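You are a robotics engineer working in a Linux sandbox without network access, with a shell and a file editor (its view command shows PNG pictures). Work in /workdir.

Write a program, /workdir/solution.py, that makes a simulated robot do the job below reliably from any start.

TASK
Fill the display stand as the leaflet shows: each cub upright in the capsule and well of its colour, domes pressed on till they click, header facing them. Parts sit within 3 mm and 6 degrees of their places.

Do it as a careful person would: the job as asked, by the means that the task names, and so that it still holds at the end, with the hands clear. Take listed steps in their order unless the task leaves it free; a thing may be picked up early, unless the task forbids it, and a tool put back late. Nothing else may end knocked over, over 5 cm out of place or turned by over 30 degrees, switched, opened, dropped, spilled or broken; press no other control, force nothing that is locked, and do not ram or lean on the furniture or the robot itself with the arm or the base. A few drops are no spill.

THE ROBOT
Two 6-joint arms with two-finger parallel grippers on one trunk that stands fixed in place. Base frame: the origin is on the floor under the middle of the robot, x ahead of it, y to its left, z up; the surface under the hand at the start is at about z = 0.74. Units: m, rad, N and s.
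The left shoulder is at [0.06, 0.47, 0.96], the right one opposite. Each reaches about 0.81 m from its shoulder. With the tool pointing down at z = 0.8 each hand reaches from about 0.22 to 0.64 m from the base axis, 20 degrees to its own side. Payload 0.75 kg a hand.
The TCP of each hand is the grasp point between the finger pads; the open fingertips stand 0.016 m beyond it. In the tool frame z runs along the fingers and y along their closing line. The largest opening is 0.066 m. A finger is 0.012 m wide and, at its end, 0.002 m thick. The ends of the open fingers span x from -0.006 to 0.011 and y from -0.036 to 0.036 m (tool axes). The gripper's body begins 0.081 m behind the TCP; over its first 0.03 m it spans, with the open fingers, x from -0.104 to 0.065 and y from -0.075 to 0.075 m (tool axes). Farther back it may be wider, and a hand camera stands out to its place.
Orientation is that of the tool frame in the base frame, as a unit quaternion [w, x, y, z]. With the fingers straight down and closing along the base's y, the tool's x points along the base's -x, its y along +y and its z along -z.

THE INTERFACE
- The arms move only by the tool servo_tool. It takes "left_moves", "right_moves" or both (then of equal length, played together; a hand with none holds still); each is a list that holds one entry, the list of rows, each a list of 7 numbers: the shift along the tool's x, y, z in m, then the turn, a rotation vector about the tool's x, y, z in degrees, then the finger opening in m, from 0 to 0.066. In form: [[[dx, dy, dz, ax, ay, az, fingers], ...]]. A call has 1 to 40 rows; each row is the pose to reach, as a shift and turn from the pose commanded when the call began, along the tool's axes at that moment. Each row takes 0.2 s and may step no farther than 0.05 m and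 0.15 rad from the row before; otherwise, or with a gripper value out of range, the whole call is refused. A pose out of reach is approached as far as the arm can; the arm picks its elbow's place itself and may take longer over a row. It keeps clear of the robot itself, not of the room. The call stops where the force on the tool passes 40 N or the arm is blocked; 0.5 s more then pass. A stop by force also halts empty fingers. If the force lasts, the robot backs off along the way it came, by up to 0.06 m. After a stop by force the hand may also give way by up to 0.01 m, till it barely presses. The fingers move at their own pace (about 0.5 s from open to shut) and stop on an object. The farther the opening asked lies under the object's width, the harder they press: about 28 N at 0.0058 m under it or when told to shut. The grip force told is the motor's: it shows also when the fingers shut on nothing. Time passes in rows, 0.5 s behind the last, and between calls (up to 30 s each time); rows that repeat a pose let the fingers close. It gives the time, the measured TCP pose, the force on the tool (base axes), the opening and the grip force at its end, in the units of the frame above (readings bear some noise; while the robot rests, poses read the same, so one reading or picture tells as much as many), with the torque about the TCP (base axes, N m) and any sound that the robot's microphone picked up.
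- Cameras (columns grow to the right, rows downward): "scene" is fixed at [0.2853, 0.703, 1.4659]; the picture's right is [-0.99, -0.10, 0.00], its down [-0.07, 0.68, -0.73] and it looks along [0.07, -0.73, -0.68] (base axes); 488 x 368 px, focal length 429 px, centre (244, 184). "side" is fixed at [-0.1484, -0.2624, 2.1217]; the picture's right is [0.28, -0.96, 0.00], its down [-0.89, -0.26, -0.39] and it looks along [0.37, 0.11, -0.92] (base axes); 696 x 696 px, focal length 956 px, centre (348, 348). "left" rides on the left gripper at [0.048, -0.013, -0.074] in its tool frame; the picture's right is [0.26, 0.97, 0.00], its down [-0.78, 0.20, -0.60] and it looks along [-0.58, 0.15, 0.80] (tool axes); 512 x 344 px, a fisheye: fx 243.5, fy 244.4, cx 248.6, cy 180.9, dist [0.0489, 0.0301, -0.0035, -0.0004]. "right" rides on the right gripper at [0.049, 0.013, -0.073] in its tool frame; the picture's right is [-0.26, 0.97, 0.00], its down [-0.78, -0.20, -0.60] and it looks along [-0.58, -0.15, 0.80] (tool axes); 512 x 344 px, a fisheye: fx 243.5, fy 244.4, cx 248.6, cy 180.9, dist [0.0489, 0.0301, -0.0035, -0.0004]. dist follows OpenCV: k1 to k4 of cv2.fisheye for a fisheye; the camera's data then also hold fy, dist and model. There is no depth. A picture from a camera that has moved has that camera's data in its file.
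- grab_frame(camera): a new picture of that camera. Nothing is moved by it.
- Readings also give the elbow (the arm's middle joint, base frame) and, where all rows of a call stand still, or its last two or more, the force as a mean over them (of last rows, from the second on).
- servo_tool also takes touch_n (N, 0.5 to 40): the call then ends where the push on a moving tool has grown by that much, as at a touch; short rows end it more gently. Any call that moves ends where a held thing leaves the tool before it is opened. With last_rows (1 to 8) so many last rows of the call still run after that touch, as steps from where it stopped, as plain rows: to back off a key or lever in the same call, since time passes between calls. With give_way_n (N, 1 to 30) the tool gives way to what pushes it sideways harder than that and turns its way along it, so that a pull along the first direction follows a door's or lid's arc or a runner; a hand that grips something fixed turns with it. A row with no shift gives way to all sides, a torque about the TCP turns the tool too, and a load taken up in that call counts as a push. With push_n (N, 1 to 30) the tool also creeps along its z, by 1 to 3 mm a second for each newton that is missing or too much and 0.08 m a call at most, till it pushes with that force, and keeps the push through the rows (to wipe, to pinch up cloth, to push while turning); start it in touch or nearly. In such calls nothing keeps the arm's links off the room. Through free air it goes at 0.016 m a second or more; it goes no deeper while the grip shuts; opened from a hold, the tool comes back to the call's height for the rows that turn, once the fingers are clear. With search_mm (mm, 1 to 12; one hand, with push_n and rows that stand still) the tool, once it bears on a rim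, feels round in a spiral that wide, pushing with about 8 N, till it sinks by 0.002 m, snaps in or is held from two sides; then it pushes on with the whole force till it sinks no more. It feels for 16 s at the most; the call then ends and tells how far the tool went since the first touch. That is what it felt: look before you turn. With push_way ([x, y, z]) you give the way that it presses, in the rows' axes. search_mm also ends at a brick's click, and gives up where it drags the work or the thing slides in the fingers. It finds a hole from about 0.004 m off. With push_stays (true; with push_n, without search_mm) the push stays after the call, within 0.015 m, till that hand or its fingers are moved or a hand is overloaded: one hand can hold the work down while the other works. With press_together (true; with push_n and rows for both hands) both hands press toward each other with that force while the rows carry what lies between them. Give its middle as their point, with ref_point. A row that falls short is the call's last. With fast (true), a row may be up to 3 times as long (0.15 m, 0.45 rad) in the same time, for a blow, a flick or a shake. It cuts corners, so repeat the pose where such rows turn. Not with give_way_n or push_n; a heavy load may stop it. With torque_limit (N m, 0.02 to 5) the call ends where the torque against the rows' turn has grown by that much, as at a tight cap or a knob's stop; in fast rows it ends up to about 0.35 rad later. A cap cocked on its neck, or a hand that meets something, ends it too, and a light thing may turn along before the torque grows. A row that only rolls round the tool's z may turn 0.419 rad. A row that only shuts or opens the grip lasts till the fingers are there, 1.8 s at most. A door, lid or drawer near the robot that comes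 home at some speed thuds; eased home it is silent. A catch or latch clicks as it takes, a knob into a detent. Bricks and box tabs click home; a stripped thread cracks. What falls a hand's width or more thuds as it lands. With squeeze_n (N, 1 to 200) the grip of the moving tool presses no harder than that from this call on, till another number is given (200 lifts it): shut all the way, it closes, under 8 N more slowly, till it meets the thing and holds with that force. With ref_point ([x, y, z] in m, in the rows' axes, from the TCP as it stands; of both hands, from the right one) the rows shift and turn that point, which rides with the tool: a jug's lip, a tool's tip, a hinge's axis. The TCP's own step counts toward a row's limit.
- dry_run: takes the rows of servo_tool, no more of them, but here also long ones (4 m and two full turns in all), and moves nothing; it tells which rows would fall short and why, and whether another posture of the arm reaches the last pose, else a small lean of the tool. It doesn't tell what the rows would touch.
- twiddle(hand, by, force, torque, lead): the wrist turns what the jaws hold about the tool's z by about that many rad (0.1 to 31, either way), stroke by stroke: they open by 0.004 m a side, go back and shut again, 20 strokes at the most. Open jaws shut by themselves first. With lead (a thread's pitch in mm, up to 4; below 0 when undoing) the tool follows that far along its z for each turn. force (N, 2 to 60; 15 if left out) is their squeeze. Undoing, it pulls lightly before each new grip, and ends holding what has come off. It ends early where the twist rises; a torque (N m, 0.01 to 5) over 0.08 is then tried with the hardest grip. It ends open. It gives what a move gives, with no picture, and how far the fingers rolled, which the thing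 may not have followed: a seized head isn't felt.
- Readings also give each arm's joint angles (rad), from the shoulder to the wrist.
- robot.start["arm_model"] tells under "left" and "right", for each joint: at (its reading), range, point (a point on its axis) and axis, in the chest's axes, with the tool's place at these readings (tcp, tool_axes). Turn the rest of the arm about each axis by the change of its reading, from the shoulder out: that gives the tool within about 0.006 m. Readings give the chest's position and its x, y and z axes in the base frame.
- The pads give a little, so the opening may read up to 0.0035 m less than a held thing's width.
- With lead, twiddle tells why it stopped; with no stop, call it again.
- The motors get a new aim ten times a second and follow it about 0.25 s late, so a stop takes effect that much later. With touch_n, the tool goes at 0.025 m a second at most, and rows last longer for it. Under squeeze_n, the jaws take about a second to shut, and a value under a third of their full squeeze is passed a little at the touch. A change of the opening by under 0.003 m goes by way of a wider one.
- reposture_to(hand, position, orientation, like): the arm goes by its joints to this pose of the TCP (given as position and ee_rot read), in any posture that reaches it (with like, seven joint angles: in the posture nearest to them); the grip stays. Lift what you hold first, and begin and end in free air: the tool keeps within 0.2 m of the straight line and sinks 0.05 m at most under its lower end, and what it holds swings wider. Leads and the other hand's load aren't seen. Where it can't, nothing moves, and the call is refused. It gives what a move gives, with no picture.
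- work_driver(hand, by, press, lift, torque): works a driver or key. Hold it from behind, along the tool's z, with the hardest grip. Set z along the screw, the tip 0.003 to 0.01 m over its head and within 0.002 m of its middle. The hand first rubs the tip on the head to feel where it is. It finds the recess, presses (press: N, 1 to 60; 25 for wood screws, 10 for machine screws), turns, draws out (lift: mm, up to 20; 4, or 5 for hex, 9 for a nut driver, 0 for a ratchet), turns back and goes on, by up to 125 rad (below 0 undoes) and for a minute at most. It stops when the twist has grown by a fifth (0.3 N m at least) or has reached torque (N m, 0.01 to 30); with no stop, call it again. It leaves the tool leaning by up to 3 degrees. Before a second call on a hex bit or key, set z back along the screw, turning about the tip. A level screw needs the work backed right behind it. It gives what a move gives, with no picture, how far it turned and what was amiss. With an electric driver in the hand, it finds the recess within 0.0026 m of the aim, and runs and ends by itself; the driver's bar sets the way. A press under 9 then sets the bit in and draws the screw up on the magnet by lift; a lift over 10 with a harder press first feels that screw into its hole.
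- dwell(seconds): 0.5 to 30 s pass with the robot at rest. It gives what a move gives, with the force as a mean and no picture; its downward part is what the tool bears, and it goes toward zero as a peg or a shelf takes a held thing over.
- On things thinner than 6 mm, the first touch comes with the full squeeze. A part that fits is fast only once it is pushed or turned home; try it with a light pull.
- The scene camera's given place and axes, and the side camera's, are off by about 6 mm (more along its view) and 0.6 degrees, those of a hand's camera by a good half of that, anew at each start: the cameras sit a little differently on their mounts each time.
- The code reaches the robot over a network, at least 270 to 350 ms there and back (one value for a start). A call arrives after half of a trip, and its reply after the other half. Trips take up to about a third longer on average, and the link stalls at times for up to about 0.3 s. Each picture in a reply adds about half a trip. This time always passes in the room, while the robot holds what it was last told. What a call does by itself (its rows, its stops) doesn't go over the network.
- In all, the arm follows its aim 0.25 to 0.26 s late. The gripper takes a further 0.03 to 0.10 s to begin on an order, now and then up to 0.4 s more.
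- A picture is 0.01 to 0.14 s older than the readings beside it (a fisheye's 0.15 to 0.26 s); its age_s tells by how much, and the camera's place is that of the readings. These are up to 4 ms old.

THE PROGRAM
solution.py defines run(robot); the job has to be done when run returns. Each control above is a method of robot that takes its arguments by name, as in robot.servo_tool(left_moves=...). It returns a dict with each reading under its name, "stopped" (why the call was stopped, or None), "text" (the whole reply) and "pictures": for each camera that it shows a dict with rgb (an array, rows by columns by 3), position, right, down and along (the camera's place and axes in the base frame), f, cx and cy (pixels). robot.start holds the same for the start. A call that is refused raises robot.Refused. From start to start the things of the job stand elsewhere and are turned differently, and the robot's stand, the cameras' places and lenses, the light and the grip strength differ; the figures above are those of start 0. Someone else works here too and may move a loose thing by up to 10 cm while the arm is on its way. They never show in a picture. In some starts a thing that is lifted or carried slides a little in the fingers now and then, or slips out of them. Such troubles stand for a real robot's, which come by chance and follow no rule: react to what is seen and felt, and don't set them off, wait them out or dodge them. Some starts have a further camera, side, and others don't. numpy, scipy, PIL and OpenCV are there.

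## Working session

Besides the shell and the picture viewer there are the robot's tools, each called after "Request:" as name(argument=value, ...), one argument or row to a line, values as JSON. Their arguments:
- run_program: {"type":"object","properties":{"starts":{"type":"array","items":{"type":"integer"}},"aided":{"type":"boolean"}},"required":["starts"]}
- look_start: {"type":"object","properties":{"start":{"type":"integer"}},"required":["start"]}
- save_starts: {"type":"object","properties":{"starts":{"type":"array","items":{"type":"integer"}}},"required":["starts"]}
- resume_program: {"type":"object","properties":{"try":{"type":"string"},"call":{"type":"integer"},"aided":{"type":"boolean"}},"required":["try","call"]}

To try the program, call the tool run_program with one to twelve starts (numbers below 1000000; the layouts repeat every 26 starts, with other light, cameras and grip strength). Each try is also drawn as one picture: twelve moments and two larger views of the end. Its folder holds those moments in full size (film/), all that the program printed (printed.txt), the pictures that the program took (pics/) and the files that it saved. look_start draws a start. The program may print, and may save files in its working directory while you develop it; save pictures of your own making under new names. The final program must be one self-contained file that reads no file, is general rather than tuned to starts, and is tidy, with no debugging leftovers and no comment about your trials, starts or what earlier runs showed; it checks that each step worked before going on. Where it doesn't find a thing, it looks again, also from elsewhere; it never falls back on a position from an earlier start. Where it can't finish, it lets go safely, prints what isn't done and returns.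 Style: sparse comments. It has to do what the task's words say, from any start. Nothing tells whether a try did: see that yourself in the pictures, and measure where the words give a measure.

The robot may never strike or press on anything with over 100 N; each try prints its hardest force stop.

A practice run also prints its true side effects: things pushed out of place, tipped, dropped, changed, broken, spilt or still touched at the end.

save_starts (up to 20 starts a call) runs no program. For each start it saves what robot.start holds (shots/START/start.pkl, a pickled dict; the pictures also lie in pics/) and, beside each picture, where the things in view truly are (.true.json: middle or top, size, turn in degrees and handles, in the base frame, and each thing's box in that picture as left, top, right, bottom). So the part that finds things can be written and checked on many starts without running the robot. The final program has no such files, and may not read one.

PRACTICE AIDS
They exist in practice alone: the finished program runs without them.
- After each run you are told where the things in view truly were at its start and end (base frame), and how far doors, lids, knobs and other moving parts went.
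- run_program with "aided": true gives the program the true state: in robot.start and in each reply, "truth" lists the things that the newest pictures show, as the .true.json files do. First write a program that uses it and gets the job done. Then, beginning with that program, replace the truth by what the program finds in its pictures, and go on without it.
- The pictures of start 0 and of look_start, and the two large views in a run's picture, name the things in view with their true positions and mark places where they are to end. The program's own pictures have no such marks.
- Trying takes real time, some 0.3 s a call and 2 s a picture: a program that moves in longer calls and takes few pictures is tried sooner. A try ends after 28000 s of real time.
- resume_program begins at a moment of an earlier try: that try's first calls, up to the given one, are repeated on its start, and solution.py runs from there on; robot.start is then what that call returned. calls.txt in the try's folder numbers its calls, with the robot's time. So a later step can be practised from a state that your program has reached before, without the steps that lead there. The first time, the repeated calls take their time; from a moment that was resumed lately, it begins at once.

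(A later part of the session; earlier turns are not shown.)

View /workdir/v/a.png

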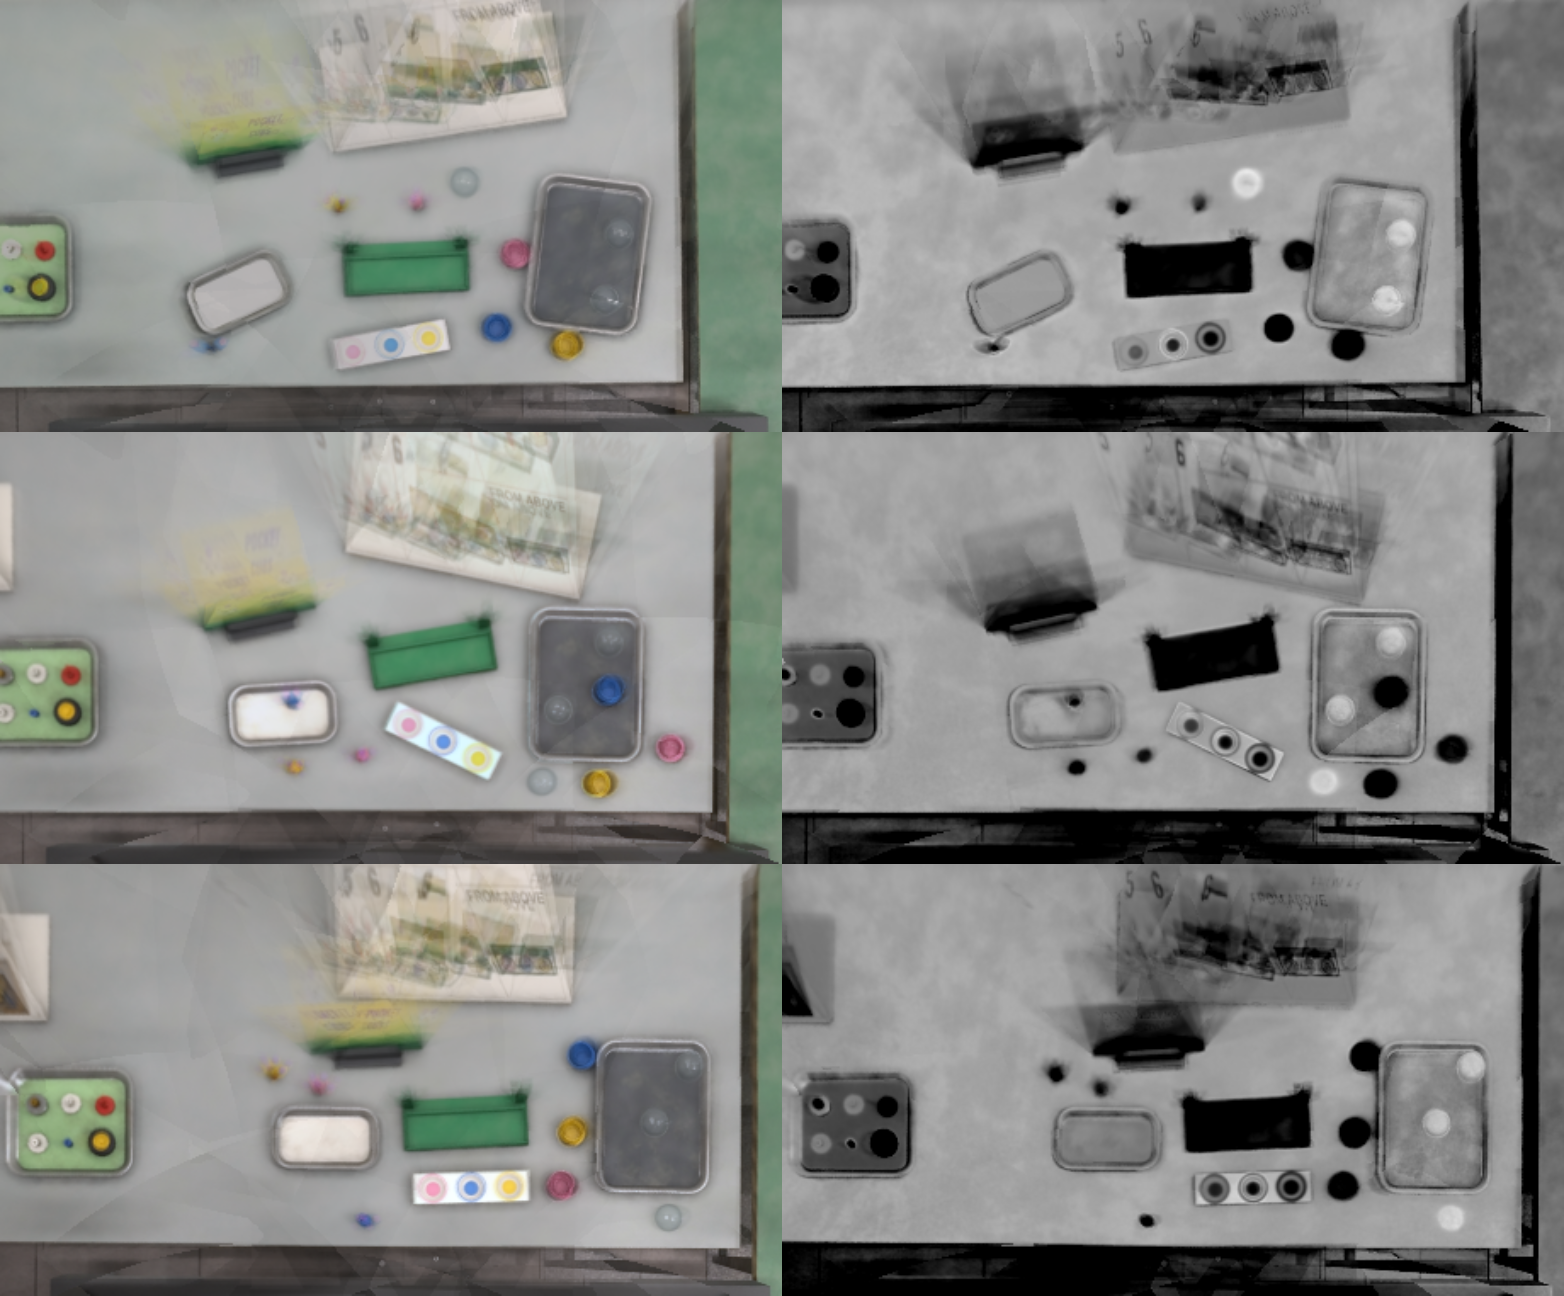

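```bash
cd /workdir && ls && ls src exp tools v | head -100 && cat src/a_geom.py src/b_arm.py
```

```text
build.sh
exp
pics
runs
shots
solution.py
src
start0
tools
v
exp:
b_arm_old.py
base0.py
cam_stub.py
e1.py
e10.py
e2.py
e3.py
e4.py
e5.py
e6.py
e7.py
e8.py
e9.py
hooks.py
log_stub.py
truth_things.py

src:
a_geom.py
b_arm.py
c_view.py
d_fit.py
e_shapes.py
f_find.py
g_plan.py
h_job.py

tools:
crop.py
fine.py
fit0.py
ims.py
kin0.py
lg.py
lib.py
mont.py
moves.py
rep.py
st0.py
truth.py
vis0.py
zoom.py

v:
a.png
b.png
cal.pkl
ch1.py
cupfit.py
cupfit2.py
cupfit3.py
cupfit4.py
cups.pkl
domefit.py
domefit2.py
domefit3.py
fing.pkl
fr.py
fr2.py
fr3.py
fr9.py
leaf.png
m0.png
m1.png
m2.png
off_012_start24.pkl
off_014_start2.pkl
off_014_start21.pkl
offs.pkl
plan1.py
plan2.py
sight.pkl
st.pkl
t1.py
t2.py
t3.py
t4.py
t5.py
"""Fills the capsule display stand: insert, cups, cubs, domes and header card, in the leaflet's order."""
import functools
import itertools

import cv2
import numpy as np
from scipy import ndimage
from scipy.optimize import least_squares
from scipy.spatial.transform import Rotation

DEG = np.pi / 180
UP = np.array([0.0, 0.0, 1.0])
TABLE = 0.74
norm = np.linalg.norm


class Trouble(Exception):
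    """A step did not work."""


# ---------------------------------------------------------------- geometry

def about(axis, angle):
    """Rotations about a base axis, for one angle or many."""
    i, j = (axis + 1) % 3, (axis + 2) % 3
    rot = np.zeros(np.shape(angle) + (3, 3))
    rot[..., axis, axis] = 1
    rot[..., i, i] = rot[..., j, j] = np.cos(angle)
    rot[..., j, i], rot[..., i, j] = np.sin(angle), -np.sin(angle)
    return rot


rx, ry, rz = (functools.partial(about, axis) for axis in range(3))


def pose(p=(0, 0, 0), rot=np.eye(3)):
    T = np.zeros(np.broadcast_shapes(np.shape(p)[:-1], rot.shape[:-2]) + (4, 4))
    T[..., :3, :3], T[..., :3, 3], T[..., 3, 3] = rot, p, 1
    return T


def flat(x, y, yaw=0.0, z=TABLE):
    return pose((x, y, z), rz(yaw))


def inv(T):
    return pose(-T[:3, :3].T @ T[:3, 3], T[:3, :3].T)


def apply(T, points):
    """Points under one pose, or under each of many."""
    return np.asarray(points) @ np.swapaxes(T[..., :3, :3], -1, -2) + (T[:3, 3] if T.ndim == 2 else T[..., None, :3, 3])


def turn(vector):
    return cv2.Rodrigues(np.asarray(vector, float))[0]


def turn_vector(rot):
    return Rotation.from_matrix(rot).as_rotvec()


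def twist(x):
    return pose(x[:3], turn(x[3:6]))


def untwist(T):
    return np.r_[T[:3, 3], turn_vector(T[:3, :3])]


def shifted(T, by):
    return pose(T[..., :3, 3] + by, T[..., :3, :3])


def yaw_of(T):
    return np.arctan2(T[1, 0], T[0, 0])


def tilt_of(T):
    return np.arccos(np.clip(T[2, 2], -1, 1))


def wrap(a):
    return (a + np.pi) % (2 * np.pi) - np.pi


def unit(v):
    return v / (norm(v, axis=-1, keepdims=True) + 1e-12)


def pointing(heading, lean=0.0):
    """Tool axes: fingers down and leaning towards heading, the camera behind them."""
    return rz(heading) @ ry(np.pi - lean)



# ---------------------------------------------------------------- arms

UPPER_ARM, ELBOW_BEND = np.hypot(0.3, 0.05955), np.arctan2(0.05955, 0.3)
FOREARM, HAND = 0.3, 0.1998
OPEN = 0.066
JOINT_LOW = np.array([-2.0, -1.6, 0.72, -1.9, 0.3, -2.95])
JOINT_HIGH = np.array([2.0, 1.16, 2.8, 1.9, 2.1, 2.95])
STIFFNESS = np.array([43, 265, 227, 10, 37, 10])
NOISE = np.random.default_rng(0).normal(size=(500, 6))


class Arm:
    """One arm. True joint angles are the motors' plus an offset; the left ones are mirrored to share one model."""

    def __init__(self, robot, side):
        self.robot, self.side, self.sign = robot, side, 1 if side == "left" else -1
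        start = robot.start
        self.mirror = np.array([-self.sign, 1, 1, -self.sign, 1, -self.sign])
        self.shoulder = np.round(np.add(start["chest position"], start["arm_model"][side]["point"][1]), 3)
        self.offset, self.opening, self.held = np.zeros(6), OPEN, None
        self.read(start)
        self.command = self.fk(self.motor)
        self.play = np.zeros(6)
        self.mount = self.given_mount = inv(self.command) @ camera_pose(start["pictures"][side])

    def fk(self, q):
        swing, lift, bend, roll, pitch, spin = np.moveaxis(q, -1, 0)
        upper, fore = rz(swing) @ ry(lift + ELBOW_BEND), rz(swing) @ ry(lift + bend)
        rot = fore @ rz(roll) @ ry(pitch) @ rz(spin)
        return pose(self.shoulder + upper[..., 2] * UPPER_ARM + fore[..., 2] * FOREARM + rot[..., 2] * HAND, rot)

    def ik(self, T):
        """Joint angles for one pose or many; the arm is stretched towards those out of reach."""
        w = T[..., :3, 3] - T[..., :3, 2] * HAND - self.shoulder
        far = np.clip(norm(w, axis=-1), 0.02, UPPER_ARM + FOREARM - 1e-9)
        swing = np.arctan2(w[..., 1], w[..., 0])
        lift = np.arctan2(np.hypot(w[..., 0], w[..., 1]), w[..., 2])
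        lift = lift - np.arccos((UPPER_ARM ** 2 + far ** 2 - FOREARM ** 2) / (2 * UPPER_ARM * far))
        bend = np.pi - np.arccos((UPPER_ARM ** 2 + FOREARM ** 2 - far ** 2) / (2 * UPPER_ARM * FOREARM))
        m = np.swapaxes(rz(swing) @ ry(lift + bend), -1, -2) @ T[..., :3, :3]
        return np.stack([swing, lift - ELBOW_BEND, bend + ELBOW_BEND, np.arctan2(m[..., 1, 2], m[..., 0, 2]),
                         np.arccos(np.clip(m[..., 2, 2], -1, 1)), np.arctan2(m[..., 2, 1], -m[..., 2, 0])], -1)

    def jacobian(self, q):
        return np.array([self.fk(q + 1e-5 * e)[:3, 3] - self.fk(q)[:3, 3] for e in np.eye(6)]).T / 1e-5

    def slack(self, T):
        """The least angle between a joint and its working limit at a pose."""
        motor = self.ik(T) - self.offset
        return np.minimum(motor - JOINT_LOW, JOINT_HIGH - motor).min(-1)

    def bearing(self, point):
        return np.arctan2(point[..., 1] - self.shoulder[1], point[..., 0] - self.shoulder[0])

    def read(self, reply):
        """Takes over the readings; the finer position reading refines the coarse joint readings."""
        q = np.delete(reply[self.side + "_joint angles"], 2) * self.mirror
        J, rest = self.jacobian(q), reply[self.side + "_position"] - self.fk(q)[:3, 3]
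        self.motor = q + J.T @ np.linalg.solve(J @ J.T + 0.002 * np.eye(3), rest)
        self.gap, self.force = reply[self.side + "_finger_gap"], np.array(reply[self.side + "_force"])
        self.reply = reply

    @property
    def tcp(self):
        return self.fk(self.motor + self.offset)

    def as_read(self, T):
        return self.fk(self.ik(T) - self.offset)

    @property
    def band(self):
        """Friction: a joint stands still while its command moves within a band of this width."""
        return np.array([0.57, 3.5 * self.polar(self.tcp)[0], 0.75, 0.15, 0.15, 0.5]) * DEG

    def send(self, commands, opening=None, **options):
        """Plays commanded poses as rows. False if the robot stopped or fell short on the way."""
        self.opening = self.opening if opening is None else float(np.clip(opening, 0, OPEN))
        commands, before, aims = list(commands), self.motor, self.ik(np.array([self.command, *commands]))
        while commands:
            rows, last = [], np.zeros(6)
            while len(rows) < min(40, len(commands)) and norm(last[3:]) < 2.4:
                k = len(rows)
                x = untwist(inv(self.command) @ commands[k])
                if norm(x[:3] - last[:3]) > 0.048 or norm(x[3:] - last[3:]) > 0.145:
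                    commands.insert(k, self.command @ twist((x + last) / 2))
                    continue
                rows.append([*x[:3].tolist(), *np.degrees(x[3:]).tolist(), self.opening])
                last = x
            self.read(self.robot.servo_tool(**{self.side + "_moves": [rows]}, **options))
            self.command, commands = commands[len(rows) - 1], commands[len(rows):]
            if self.reply["stopped"] or "out of reach" in self.reply["text"]:
                self.command, self.play = self.fk(self.motor), np.zeros(6)
                return False
        self.track_play(np.diff(aims, axis=0), self.motor - before)
        return True

    def track_play(self, steps, moved):
        """Keeps where each joint's command lies in its band, from -1 to 1."""
        half, net = self.band / 2, steps.sum(0)
        slid = (np.abs(moved) > 0.15 * DEG) & (moved * net > 0)
        seen = np.where(slid, np.sign(moved), np.clip(self.play + (net - moved) / half, -1, 1))
        for step in steps:
            self.play = np.clip(self.play + step / half, -1, 1)
        self.play = np.where(np.abs(steps).sum(0) < np.abs(net) + 0.1 * DEG, seen, self.play)

    def polar(self, T):
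        """A pose as the wrist's distance and bearing from the shoulder, height, relative heading, lean and roll."""
        wrist = T[:3, 3] - T[:3, 2] * HAND
        heading, roll = np.arctan2(-T[0, 1], T[1, 1]), np.arcsin(T[2, 1])
        lean = np.arctan2(-T[2, 0], -T[2, 2])
        return np.array([norm((wrist - self.shoulder)[:2]), self.bearing(wrist), T[2, 3],
                         wrap(heading - self.bearing(wrist)), lean, roll])

    def from_polar(self, polar):
        far, bearing, z, heading, lean, roll = np.moveaxis(polar, -1, 0)
        rot = rz(bearing + heading) @ rx(roll) @ pointing(0.0, lean)
        p = self.shoulder + far[..., None] * rz(bearing)[..., 0] + rot[..., 2] * HAND
        p[..., 2] = z
        return pose(p, rot)

    def sweep(self, stations, step=0.035):
        """Poses through polar stations, a row apart, easing in and out."""
        stations = np.array(stations)
        s = np.linspace(0, len(stations) - 1, 20 * len(stations))
        fine = np.array([np.interp(s, range(len(stations)), column) for column in stations.T]).T
        poses = self.from_polar(fine)
        change = np.maximum(norm(np.diff(poses[:, :3, 3], axis=0), axis=1),
                            0.2 * norm(np.diff(poses[:, :3, :3], axis=0), axis=(1, 2)))
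        along = np.r_[0, np.cumsum(change + 1e-9)]
        s = np.linspace(0, 1, int(1.3 * along[-1] / step) + 3)[1:]
        s = (0.6 * s * s * (3 - 2 * s) + 0.4 * s) * along[-1]
        return self.from_polar(np.array([np.interp(s, along, column) for column in fine.T]).T)

    def follow(self, poses, opening=None):
        return self.send([self.as_read(T) for T in poses] + [self.as_read(poses[-1])], opening)

    def nudge(self, shift, **options):
        """Shifts the command, in base axes."""
        count = int(norm(shift) / 0.008) + 1
        shares = np.minimum(np.arange(1, count + 3) / count, 1)
        return self.send([shifted(self.command, s * np.array(shift)) for s in shares], **options)

    def miss(self, goal):
        """The shift and the turn that would take the hand to a pose."""
        goal, here = self.as_read(goal), self.fk(self.motor)
        return goal[:3, 3] - here[:3, 3], turn_vector(goal[:3, :3] @ here[:3, :3].T)

    def command_for(self, wanted, rot):
        """The command with given axes that, for all the doubt about the friction, best shifts the hand as wanted."""
        gaps = np.array([1 - self.play, -1 - self.play])[:, None] * self.band / 2
        upper, lower = gaps + NOISE[:32].reshape(2, 16, 6) * (0.2 * np.abs(gaps) + 0.03 * DEG)
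        command, aim, shift = pose(self.command[:3, 3], rot), self.ik(self.command), wanted
        for spread in (0.006, 0.002, 0.0007, 0.0002):
            shifts = shift + spread * NOISE[:, :3] * (np.arange(len(NOISE)) > 0)[:, None]
            step = (self.ik(shifted(command, shifts)) - aim)[:, None]
            moved = np.maximum(step - upper, 0) + np.minimum(step - lower, 0)
            reached = self.fk(self.motor + moved)[..., :3, 3] - self.fk(self.motor)[:3, 3]
            cost = ((reached - wanted) ** 2 @ (1, 1, 0.4)).mean(1) + 0.002 * ((shifts - wanted) ** 2).sum(1)
            shift = shifts[cost.argmin()]
        return shifted(command, shift)

    def steer(self, goal, turning=False, **options):
        """Takes the hand straight to a pose or, without turning, to its position."""
        wanted, rot = self.miss(goal)[0], self.command[:3, :3]
        if turning:
            move = self.ik(goal) - self.offset - self.motor
            slack = (np.clip(move / (0.2 * DEG), -1, 1) - self.play) * self.band / 2
            rot = self.fk(self.ik(self.command) + move + slack)[:3, :3]
        last = self.command_for(wanted, rot)
        first = self.command_for(0.003 * unit(wanted), self.command[:3, :3]) if norm(wanted) > 0.007 else last
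        way = untwist(inv(first) @ last)
        shares = np.linspace(0, 1, int(np.ceil(max(norm(way[:3]), 0.2 * norm(way[3:])) / 0.008)) + 1)
        return self.send([first @ twist(s * way) for s in shares] + [last] * 3, **options)

    def settle(self, goal, within, tries=3):
        """Steers until the hand is that near a position, or twice that in height."""
        for _ in range(tries):
            if norm(self.miss(goal)[0] * (1, 1, 0.5)) > within and not self.steer(goal):
                return False
        return True

    def bear_down(self, force):
        """Adds to the downward push of a hand that rests on something, without pushing it sideways."""
        J = self.jacobian(self.motor)
        return self.nudge(-force * (J / STIFFNESS) @ J[2])

    def grip(self, opening, **options):
        return self.send([self.command] * 3, opening, **options)
```

```bash
cd /workdir && cat src/c_view.py src/d_fit.py src/e_shapes.py src/f_find.py
```

```text
# ---------------------------------------------------------------- pictures

def camera_pose(picture):
    u, _, v = np.linalg.svd(np.c_[picture["right"], picture["down"], picture["along"]])
    return pose(picture["position"], u @ v)


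def sample(image, uv, how=cv2.INTER_LINEAR):
    points = np.asarray(uv, np.float32).reshape(-1, 2)
    padded = np.zeros((-(-len(points) // 1024) * 1024 or 1024, 2), np.float32)
    padded[:len(points)] = points
    out = cv2.remap(image, padded.reshape(-1, 1024, 2), None, how, borderMode=cv2.BORDER_REPLICATE)
    return out.reshape((-1,) + image.shape[2:])[:len(points)].reshape(uv.shape[:-1] + image.shape[2:])


class Lens:
    def __init__(self, picture):
        self.size = np.array(picture["rgb"].shape[1::-1])
        self.focal = np.array([picture["f"], picture.get("fy", picture["f"])])
        self.centre = np.array([picture["cx"], picture["cy"]])
        self.fisheye = picture.get("model") == "fisheye"
        if self.fisheye:
            self.angles = np.linspace(0, 1.6, 1601)
            self.radii = self.angles * np.polyval(np.r_[picture["dist"][::-1], 1], self.angles ** 2)

    def project(self, points):
        if not self.fisheye:
            return self.centre + self.focal * points[..., :2] / np.maximum(points[..., 2:], 1e-6)
        off = np.hypot(points[..., 0], points[..., 1]) + 1e-12
        radius = np.interp(np.arctan2(off, points[..., 2]), self.angles, self.radii)
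        return self.centre + self.focal * points[..., :2] * (radius / off)[..., None]

    def rays(self, uv):
        xy = (np.asarray(uv, float) - self.centre) / self.focal
        radius = norm(xy, axis=-1, keepdims=True) + 1e-12
        angle = np.interp(radius, self.radii, self.angles) if self.fisheye else np.arctan(radius)
        return np.concatenate([np.sin(angle) * xy / radius, np.cos(angle)], -1)

    def inside(self, uv):
        within = ((uv > 1) & (uv < self.size - 2)).all(-1)
        return within & (norm(uv - self.centre, axis=-1) < 1.12 * self.focal[0])


HUES = {"pink": 336, "blue": 214, "yellow": 47, "green": 145, "purple": 283}
COLOURS = ("pink", "blue", "yellow")
CHROMA = np.array([[1, 0], [-0.5, 0.866], [-0.5, -0.866]], np.float32)
# Two convex pieces of a finger: x, distance outside the opening, z.
FINGER = 0.001 * np.array([
    [(-1.5, 0, 16.4), (8.3, 0, 16.4), (8.3, 2.3, 16.4), (-1.5, 2.3, 16.4),
     (-27, 6, -56), (23, 6, -56), (23, 33, -56), (-27, 33, -56)],
    [(19, 5, -36), (19, 24, -36), (29, 5, -47), (29, 26, -47), (31, 6, -54), (31, 28, -54),
     (-27, 6, -70), (24, 40, -70)]])


def finger_points(points, gap, side):
    return (np.asarray(points) + (0, gap / 2, 0)) * (1, side, 1)


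class View:
    """One picture, white-balanced on the grey table, with the place it was taken from."""

    def __init__(self, picture, arm=None, white=None):
        self.lens, self.arm, self.given, self.cache = Lens(picture), arm, camera_pose(picture), {}
        if arm:
            self.gap, self.motor = arm.gap, arm.ik(self.given @ inv(arm.given_mount))
            if self.motor is None or np.abs(self.motor - arm.motor).max() > 0.01:
                self.motor = arm.motor
        self.white = self.table_colour(picture["rgb"]) if white is None else white
        self.rgb = picture["rgb"].astype(np.float32) / self.white.astype(np.float32)

    @property
    def pose(self):
        return self.arm.fk(self.motor + self.arm.offset) @ self.arm.mount if self.arm else self.given

    def project(self, points):
        return self.lens.project(apply(inv(self.pose), points))

    def on_level(self, uv, z):
        camera = self.pose
        rays = self.lens.rays(uv) @ camera[:3, :3].T
        return camera[:3, 3] + rays * ((z - camera[2, 3]) / np.minimum(rays[..., 2], -1e-3))[..., None]

    def table_colour(self, rgb):
        x, y = np.meshgrid(np.arange(0.22, 0.7, 0.01), np.arange(-0.5, 0.55, 0.01))
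        uv = self.project(np.stack([x, y, 0 * x + TABLE], -1).reshape(-1, 3))
        pixels = sample(rgb.astype(np.float32), uv[self.clear(uv)]) + 1
        pixels = pixels[pixels.sum(1) > np.percentile(pixels.sum(1), 35)]
        return np.median(pixels / pixels.mean(1, keepdims=True), 0) * np.percentile(pixels.mean(1), 35)

    def clear(self, uv):
        """Which picture points are neither outside nor behind the fingers."""
        if self.arm and "fingers" not in self.cache:
            mask = np.zeros(self.lens.size[::-1], np.uint8)
            s = np.linspace(0, 1, 7)[:, None, None, None]
            for piece, side in itertools.product(FINGER, (-1, 1)):
                corners = apply(inv(self.arm.mount), finger_points(piece, self.gap, side))
                chords = self.lens.project(s * corners + (1 - s) * corners[:, None]).round().astype(np.int32)
                for i, j, k in itertools.combinations(range(len(piece)), 3):
                    cv2.fillPoly(mask, [np.r_[chords[:, i, j], chords[:, j, k], chords[:, k, i]]], 255)
            self.cache["fingers"] = cv2.dilate(mask, np.ones((5, 5), np.uint8))
        inside = self.lens.inside(uv)
        return inside & (sample(self.cache["fingers"], uv) < 128) if self.arm else inside

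    def image(self, name, blur=0):
        """How much each pixel shows of a colour, of light, of darkness or of a dome's bluish haze."""
        if (name, blur) not in self.cache:
            light = self.rgb.mean(-1)
            if blur:
                image = cv2.GaussianBlur(self.image(name), (0, 0), blur)
            elif name in HUES:
                chroma = self.rgb @ (CHROMA @ rz(HUES[name] * DEG)[:2, :2]).astype(np.float32)
                image = np.maximum(chroma[..., 0] - np.abs(chroma[..., 1]), 0) / (light + 0.25)
            elif name == "glass":
                tint = (self.rgb - light[..., None]) / (light[..., None] + 0.1) - np.float32([-0.05, 0.02, 0.03])
                image = np.minimum(light, 0.65) - 0.2 * np.log(norm(cv2.GaussianBlur(tint, (0, 0), 0.8), axis=-1) + 0.03)
            else:
                image = {"light": light, "dark": -light, "no red": -self.rgb[..., 0], "no blue": -self.rgb[..., 2]}[name]
            self.cache[name, blur] = image
        return self.cache[name, blur]


# ---------------------------------------------------------------- fitting shapes to edges

class Edge:
    """Model points where an image falls outwards, has a thin ridge, or steps either way."""

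    def __init__(self, image, points, along, outward, kind="fall"):
        self.image, self.points, self.kind = image, np.asarray(points, float), kind
        self.along, self.outward = (np.broadcast_to(v, self.points.shape) for v in (along, outward))

    def only(self, keep):
        return Edge(self.image, self.points[keep], self.along[keep], self.outward[keep], self.kind)

    def moved(self, T):
        return Edge(self.image, apply(T, self.points), self.along @ T[:3, :3].T, self.outward @ T[:3, :3].T, self.kind)

    def seen(self, lens, C):
        uv, ahead, out = (lens.project(apply(C, self.points + 1e-4 * d)) for d in (0, self.along, self.outward))
        normal = unit((ahead - uv)[:, ::-1] * (1, -1))
        return uv, normal * np.where(((out - uv) * normal).sum(1) < 0, -1, 1)[:, None]


def joined(edges):
    groups = {}
    for edge in edges:
        groups.setdefault((edge.image, edge.kind), []).append((edge.points, edge.along, edge.outward))
    return [Edge(image, *map(np.concatenate, zip(*parts)), kind) for (image, kind), parts in groups.items()]


def straight(image, a, b, outward, count, margin=0.08, kind="fall"):
    a, b = np.asarray(a, float), np.asarray(b, float)
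    return Edge(image, a + np.linspace(margin, 1 - margin, count)[:, None] * (b - a), unit(b - a), outward, kind)


def around(count):
    a = np.linspace(0, 2 * np.pi, count, endpoint=False)
    return np.c_[np.cos(a), np.sin(a), 0 * a]


def circle(image, centre, radius, count, kind="fall"):
    out = around(count)
    return Edge(image, centre + radius * out, np.cross(UP, out), out, kind)


def lathe(profile, count=72):
    return np.concatenate([r * around(count) + z * UP for r, z in profile])


def outline(image, cloud, eye, count, kind="fall"):
    """The silhouette of a convex cloud of points."""
    view = unit(cloud.mean(0) - eye)
    side = unit(np.cross(view, np.eye(3)[np.abs(view).argmin()]))
    out = around(count) @ np.array([side, np.cross(view, side), view])
    rays = cloud - eye
    points = cloud[((rays @ out.T) / (rays @ view)[:, None]).argmax(0)]
    along = np.cross(view, out)
    return Edge(image, points, along, unit(np.cross(along, points - eye)), kind)


def box_outline(image, boxes, eye, spacing, kind="fall"):
    """The silhouette of boxes, each given by two corners."""
    edges = []
    for box, along, (i, j) in itertools.product(boxes, range(3), np.ndindex(2, 2)):
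        u, v = (along + 1) % 3, (along + 2) % 3
        out = np.zeros(3)
        out[[u, v]] = 2 * i - 1, 2 * j - 1
        ends = box.copy()
        ends[:, u], ends[:, v] = box[i, u], box[j, v]
        if ((eye - ends[0]) * out > 0).sum() == 1:
            count = int(norm(ends[1] - ends[0]) / spacing) + 1
            edges.append(straight(image, *ends, out, count, 0.5 / count, kind))
    edge = joined(edges)[0]
    reach = (boxes[:, :, None] - eye) / (edge.points + 0.0003 * edge.outward - eye + 1e-12)
    return edge.only(~(reach.min(1).max(-1) < reach.max(1).min(-1)).any(0))


def lumps_outline(names, centres, radii, eye):
    """The silhouettes of each colour in a cluster of ellipsoids."""
    edges, origins = [], (eye - centres) / radii
    for name, centre, radius, e in zip(names, centres, radii, origins):
        side = unit(np.cross(e, np.eye(3)[np.abs(e).argmin()]))
        ring = around(int(8 + 2600 * radius.max())) @ np.array([side, np.cross(unit(e), side), e])
        ring = e / (e @ e) + np.sqrt(max(1 - 1 / (e @ e), 0)) * ring
        points, out = centre + radius * ring, unit(ring / radius)
        rays = (points + 0.0003 * out - eye)[:, None] / radii
        nearest = -(rays * origins).sum(-1) / (rays * rays).sum(-1)
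        covered = (norm(origins + nearest[..., None] * rays, axis=-1) < 1) & ((nearest < 1) | (names == name))
        if name:
            edges.append(Edge(name, points, np.cross(out, points - eye), out).only(~covered.any(1)))
    return joined(edges)


def response(view, edge, uv, normal, width):
    image = view.image(edge.image, 0.6 * width)
    inner, outer = (sample(image, uv + s * width * normal) for s in (-1.5, 1.5))
    if edge.kind == "ridge":
        return 2 * sample(image, uv) - inner - outer
    return inner - outer if edge.kind == "fall" else np.abs(inner - outer)


def trace(view, edges, C, reach, masked=True):
    """Finds the edges within reach pixels. Returns model points, found places, normals and how many were in view."""
    steps = np.arange(-reach - 2, reach + 2.01, 0.5)
    found, in_view = [], 0
    for edge in edges:
        uv, normal = edge.seen(view.lens, C)
        line = uv[:, None] + normal[:, None] * steps[:, None]
        profile = sample(view.image(edge.image), line, cv2.INTER_CUBIC)
        order = 2 if edge.kind == "ridge" else 1
        gain = -5 * ndimage.gaussian_filter1d(profile, 1.0 + order, axis=1, order=order, mode="nearest")
        gain = np.abs(gain) if edge.kind == "step" else gain
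        k = (gain * np.exp(-0.5 * (steps / reach) ** 2))[:, 4:-4].argmax(1) + 4
        a, b, c = (gain[np.arange(len(k)), k + d] for d in (-1, 0, 1))
        shift = steps[k] + 0.25 * np.clip((c - a) / np.maximum(2 * b - a - c, 1e-6), -2, 2)
        place = uv + normal * shift[:, None]
        clear = view.clear(uv) & view.clear(place) if masked else view.lens.inside(uv)
        good = clear & (b > 0.025) & (b > 0.93 * np.maximum(a, c))
        found.append((edge.points[good], place[good], normal[good]))
        in_view += clear.sum()
    return (*map(np.concatenate, zip(*found)), in_view)


def misses(lens, C, traced):
    points, place, normal = traced[:3]
    return ((lens.project(apply(C, points)) - place) * normal).sum(1)


def softened(miss, scale):
    """Residuals whose squares sum to a Cauchy loss, so that stray edges count little."""
    return np.sign(miss) * scale * np.sqrt(np.log1p((miss / scale) ** 2))


def solve(residuals, count, rounds=12):
    return least_squares(residuals, np.zeros(count), x_scale=0.01, method="lm",
                         max_nfev=rounds * (count + 1), xtol=1e-4, ftol=1e-4).x


def finger_edges(gap):
    corners = 0.001 * np.array([(-1.46, 0, 16.45), (8.27, 0, 16.35), (-21.42, 5.44, -40),
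                                (8.27, 2.31, 16.35), (15.73, 17.52, -20)])
    edges = []
    for side in (-1, 1):
        a, b, c, d, e = finger_points(corners, gap, side)
        edges += [straight("dark", a, a + 0.76 * (c - a), (-1, 0, 0), 16), straight("dark", a, b, UP, 7, 0.25),
                  straight("dark", d, d + 0.9 * (e - d), (0, side, 0), 14, 0.11)]
    return joined(edges)


def find_mount(arm, views):
    """Sets where the hand camera truly sits, from the fingertips in its pictures."""
    lens, C = views[0].lens, inv(arm.given_mount)
    shifts = 0.001 * np.array(list(itertools.product(range(-8, 9), range(-8, 9), range(-16, 17))))
    score = 0
    for edge in finger_edges(views[0].gap):
        uv = lens.project(apply(C, edge.points) - shifts[:, None])
        score += np.clip(response(views[0], edge, uv, edge.seen(lens, C)[1], 1.5), -0.3, 0.3).sum(1)
    x = np.r_[shifts[score.argmax()], 0, 0, 0]
    for reach in (4, 3, 2):
        traced = [trace(view, finger_edges(view.gap), inv(twist(x)) @ C, reach, False) for view in views]
        x = x + solve(lambda d: np.concatenate([softened(misses(lens, inv(twist(x + d)) @ C, t), reach / 5)
                                                for t in traced] + [(x + d) / 0.02]), 6)
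    arm.mount = arm.given_mount @ twist(x)


def search(views, shape, T, span, step, turns=(0,)):
    """The level shift and turn of a pose at which the shape's edges answer best."""
    ticks = np.arange(-span, span + step / 2, step)
    shifts = np.stack(np.meshgrid(ticks, ticks, [0.0]), -1).reshape(-1, 3)
    best = (-np.inf, T)
    for angle in turns:
        turned, score = pose(T[:3, 3], rz(angle) @ T[:3, :3]), np.zeros(len(shifts))
        for view in views:
            to_camera = inv(view.pose)
            C = to_camera @ turned
            width = float(np.clip(np.round(1.6 * step * view.lens.focal[0] / norm(C[:3, 3])) / 2, 1, 4))
            for edge in shape(inv(C)[:3, 3]):
                uv = view.lens.project(apply(C, edge.points) + (shifts @ to_camera[:3, :3].T)[:, None])
                gain = np.clip(response(view, edge, uv, edge.seen(view.lens, C)[1], width), -0.15, 0.15)
                score += (gain * view.clear(uv)).sum(1)
        if score.max() > best[0]:
            best = (score.max(), shifted(turned, shifts[score.argmax()]))
    return best[1]


def fit(views, shape, T, spread, reaches=(4, 3, 2), anchor=None):
    """Refines a pose on the edges. spread is how far it is expected to lie from anchor, in base axes.
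    Returns the pose, the share of the edges in view that fit, and the traced edges."""
    anchor, cameras = T if anchor is None else anchor, [inv(view.pose) for view in views]

    def moved(x):
        return pose(T[:3, 3] + x[:3], turn(x[3:]) @ T[:3, :3])

    def residuals(x):
        now = moved(x)
        away = np.r_[now[:3, 3] - anchor[:3, 3], turn_vector(now[:3, :3] @ anchor[:3, :3].T)]
        return np.concatenate([softened(misses(view.lens, C @ now, t), reach / 4)
                               for view, C, t in zip(views, cameras, traced)] + [0.7 * away / spread])

    for reach in reaches:
        traced = [trace(view, shape(inv(C @ T)[:3, 3]), C @ T, reach) for view, C in zip(views, cameras)]
        T = moved(solve(residuals, 6))
    hits = sum((np.abs(misses(view.lens, C @ T, t)) < 1).sum() for view, C, t in zip(views, cameras, traced))
    return T, hits / max(sum(t[3] for t in traced), 20), traced


# ---------------------------------------------------------------- the parts
# Each part's frame lies under its middle, with z up and the display's front towards -y.

PITCH = 0.068
INSERT = np.array([0.102, 0.027, 0.014])
STAND = 0.001 * np.array([[(-110, -44.4, 0), (110, 44.4, 8)], [(-107.7, -43.8, 8), (107.7, 21.2, 13)],
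                          [(-106.7, 29, 8), (-90, 43, 38)], [(90, 29, 8), (106.7, 43, 38)]])
CUP = lathe([(0.0247 * np.sqrt(1 - ((z - 0.02) / 0.022) ** 2), z) for z in np.linspace(0, 0.0183, 12)] + [(0.0204, 0.0233)])
DOME = lathe([(0.025, 0)] + [(0.025 * np.cos(a), 0.005 + 0.025 * np.sin(a)) for a in np.linspace(0, np.pi / 2, 16)])
CARD = np.array([0.1, 0.0015, 0.11])
HEAD = np.array([0, 0, 0.0229])
FLOWER = np.array([0, 0, 0.0344])
# Head, snout, ears, arms and feet, then the body, then the flower: centre and radii.
CUB = 0.001 * np.array(
    [(0, 0, 22.9, 12.1, 10, 10.7), (0, -9.7, 20, 3.8, 1.8, 2.6)]
    + [(s * x, *rest) for s in (-1, 1) for x, *rest in
       ((10.1, 0, 28.7, 2.5, 1.9, 3), (8, -0.8, 9.1, 2.1, 2.2, 2.5), (4.5, -5.3, 2.3, 2.5, 2.6, 2.1))]
    + [(0, 0, 6, 6.3, 5.8, 7), (0, 0, 34.4, 4, 4, 2.2)]
    + [(-3.4 * y, 3.4 * x, 34.4, 2.9, 2.9, 2.2) for x, y, _ in around(5)])


def well(colour):
    return np.array([(COLOURS.index(colour) - 1) * PITCH, 0, 0])


def stand_edges(eye):
    return [box_outline("no red", STAND, eye, 0.004)]


def insert_edges(eye):
    x, y, z = INSERT
    edges = []
    for colour in COLOURS:
        edges += [circle(colour, well(colour) + z * UP, 0.0244, 40, "ridge"),
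                  circle(colour, well(colour) + 0.006 * UP, 0.0127, 20)]
    for s in (-1, 1):
        edges += [straight("light", (-x, s * y, z), (x, s * y, z), (0, s, 0), 30, 0.03),
                  straight("light", (s * x, -y, z), (s * x, y, z), (s, 0, 0), 10)]
    return joined(edges)


def cup_edges(colour, eye, seated=False):
    """In its well, a cup's outline is lost in the well's ring of the same colour."""
    lip = [circle("dark", 0.0237 * UP, 0.0196, 48), circle("light", 0.0233 * UP, 0.02045, 48, "ridge")]
    return lip if seated else lip + [outline(colour, CUP, eye, 60)]


def cub_edges(colour, eye):
    return lumps_outline(np.array([colour] * 8 + [""] + ["purple"] * 6), CUB[:, :3], CUB[:, 3:], eye)


def dome_edges(eye):
    return [outline("glass", DOME, eye, 90)]


def card_edges(eye):
    x, y, z = CARD
    return [box_outline("no blue", np.array([[(-x, -y, 0), (x, y, z)]]), eye, 0.004, "step")]


def rim(x, y):
    return [(s * (x - 6), 0, 6, y, 0, 16) for s in (-1, 1)] + [(0, s * (y - 6), x, 6, 0, 16) for s in (-1, 1)]


# Upright blocks that enclose each kind of thing: x, y, half length, half width, rounding and top, in mm.
BLOCKS = {
    "stand": [(0, 0, 110, 44.4, 0, 8), (0, -11.3, 107.7, 32.5, 0, 13), (-98.4, 36, 8.4, 7, 0, 38),
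              (98.4, 36, 8.4, 7, 0, 38)],
    "insert": [(0, 0, 102, 27, 0, 14)],
    "cup": [(0, 0, 0, 0, 24.5, 23)],
    "cub": [(0, 0, 0, 0, 12.5, 37)],
    "dome": [(0, 0, 0, 0, 25, 15), (0, 0, 0, 0, 22, 23), (0, 0, 0, 0, 16, 30)],
    "card": [(0, 0, 100, 2, 0, 110)],
    "holder": [(0, 0, 60, 26, 0, 24)],
    "leaflet": [(0, 0, 215, 100 - 16 * k, 0, 45 * (k + 1)) for k in range(6)],
    "cup tray": rim(100, 135),
    "cub tray": rim(95, 55),
}
ROUND = ("cup", "dome")


class Thing:
    def __init__(self, kind, colour="", T=None):
        self.kind, self.colour, self.T = kind, colour, T
        self.sizes = 0.001 * np.array(BLOCKS[kind])
        self.in_hand = self.mounted = None

    def __str__(self):
        return f"{self.colour} {self.kind}".strip()

    def edges(self, eye):
        if self.kind in ("cup", "cub"):
            return (cup_edges if self.kind == "cup" else cub_edges)(self.colour, eye)
        return {"stand": stand_edges, "insert": insert_edges, "dome": dome_edges, "card": card_edges}[self.kind](eye)

    @property
    def height(self):
        return self.sizes[:, 5].max()

    @property
    def reach(self):
        """How far the thing extends from its upright axis."""
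        return (norm(np.abs(self.sizes[:, :2]) + self.sizes[:, 2:4], axis=1) + self.sizes[:, 4]).max()

    def middle(self, T=None):
        return apply(self.T if T is None else T, self.height / 2 * UP)

    def blocks(self, T=None):
        """Rows of x, y, yaw, half length, half width, rounding, bottom and top."""
        T = self.T if T is None else T
        if tilt_of(T) > 25 * DEG and self.reach < 0.03:
            x, y, z = self.middle(T)
            return np.array([(x, y, 0, 0, 0, max(self.reach, self.height / 2), z - self.reach, z + self.reach)])
        rows = []
        for x, y, length, width, rounding, top in self.sizes:
            x, y, z = apply(T, (x, y, top / 2))
            rows.append((x, y, yaw_of(T), length, width, rounding, z - top / 2, z + top / 2))
        return np.array(rows)

    def footprint(self):
        half = (np.abs(self.sizes[:, :2]) + self.sizes[:, 2:4]).max(0)
        return np.array([(*self.T[:2, 3], yaw_of(self.T), *half, 0, TABLE, TABLE + self.height)])

    def underside(self):
        if self.reach < 0.03:
            return np.r_[self.reach * around(12), self.reach * around(12) + self.height * UP]
        length, width = self.sizes[0, 2:4]
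        return np.array(list(itertools.product(np.linspace(-length, length, 15), (-width, 0, width), [0])))


# ---------------------------------------------------------------- finding things

CELL = 0.003
CELLS = np.stack(np.meshgrid(np.arange(0.14, 0.9, CELL), np.arange(-0.66, 0.72, CELL), indexing="ij"), -1)


class Chart:
    """The table from above, as the mean of several pictures laid out at a given height."""

    def __init__(self, views):
        self.views = views
        self.level = functools.lru_cache(None)(self.level)

    def level(self, name, z):
        points, total, weights = np.dstack([CELLS, np.full(CELLS.shape[:2], TABLE + z)]), 0, 1e-9
        for view in self.views:
            uv, far = view.project(points), norm(points - view.pose[:3, 3], axis=-1)
            weight = view.clear(uv) * (0.3 / np.maximum(far, 0.3)) ** 4
            total, weights = total + weight * sample(view.image(name), uv), weights + weight
        return (total / weights).astype(np.float32)


def in_view(view, thing):
    """The share of a thing that lies in a picture, clear of the fingers."""
    return view.clear(view.project(apply(thing.T, thing.underside()))).mean()


def calibrate(arms, views, landmarks):
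    """Sets the joint offsets so that the landmarks lie still on the table in all pictures."""
    def residuals(x, scale):
        for arm, offset in zip(arms, x[:12].reshape(2, 6)):
            arm.offset = offset
        for thing, T, move in zip(landmarks, first, x[12:].reshape(-1, 3)):
            thing.T = T @ flat(*move, 0)
        return np.concatenate([softened(misses(view.lens, inv(view.pose) @ thing.T, t), scale) / np.sqrt(len(t[0]) / 10)
                               for view, thing, t in sightings] + [x[:12] / 0.03, x[12:]])

    for span, reaches in ((0.036, (7, 5, 3, 2)), (0.009, (3, 2))):
        sightings, first = [], [thing.T for thing in landmarks]
        for view, thing in itertools.product(views, landmarks):
            if in_view(view, thing) > 0.5:
                T = search([view], thing.edges, thing.T, span, 0.003, np.array([-2, 0, 2]) * span)
                _, share, (traced,) = fit([view], thing.edges, T, (0.05, 0.05, 0.02, 0.1, 0.1, 0.2), reaches)
                if share > 0.55 and len(traced[0]) > 80:
                    sightings.append((view, thing, traced))
        x = np.r_[arms[0].offset, arms[1].offset, np.zeros(3 * len(landmarks))]
        for scale in (30, 1):
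            x = x + solve(lambda d: residuals(x + d, scale), len(x), 30)
        residuals(x, 1)
    return sightings
```

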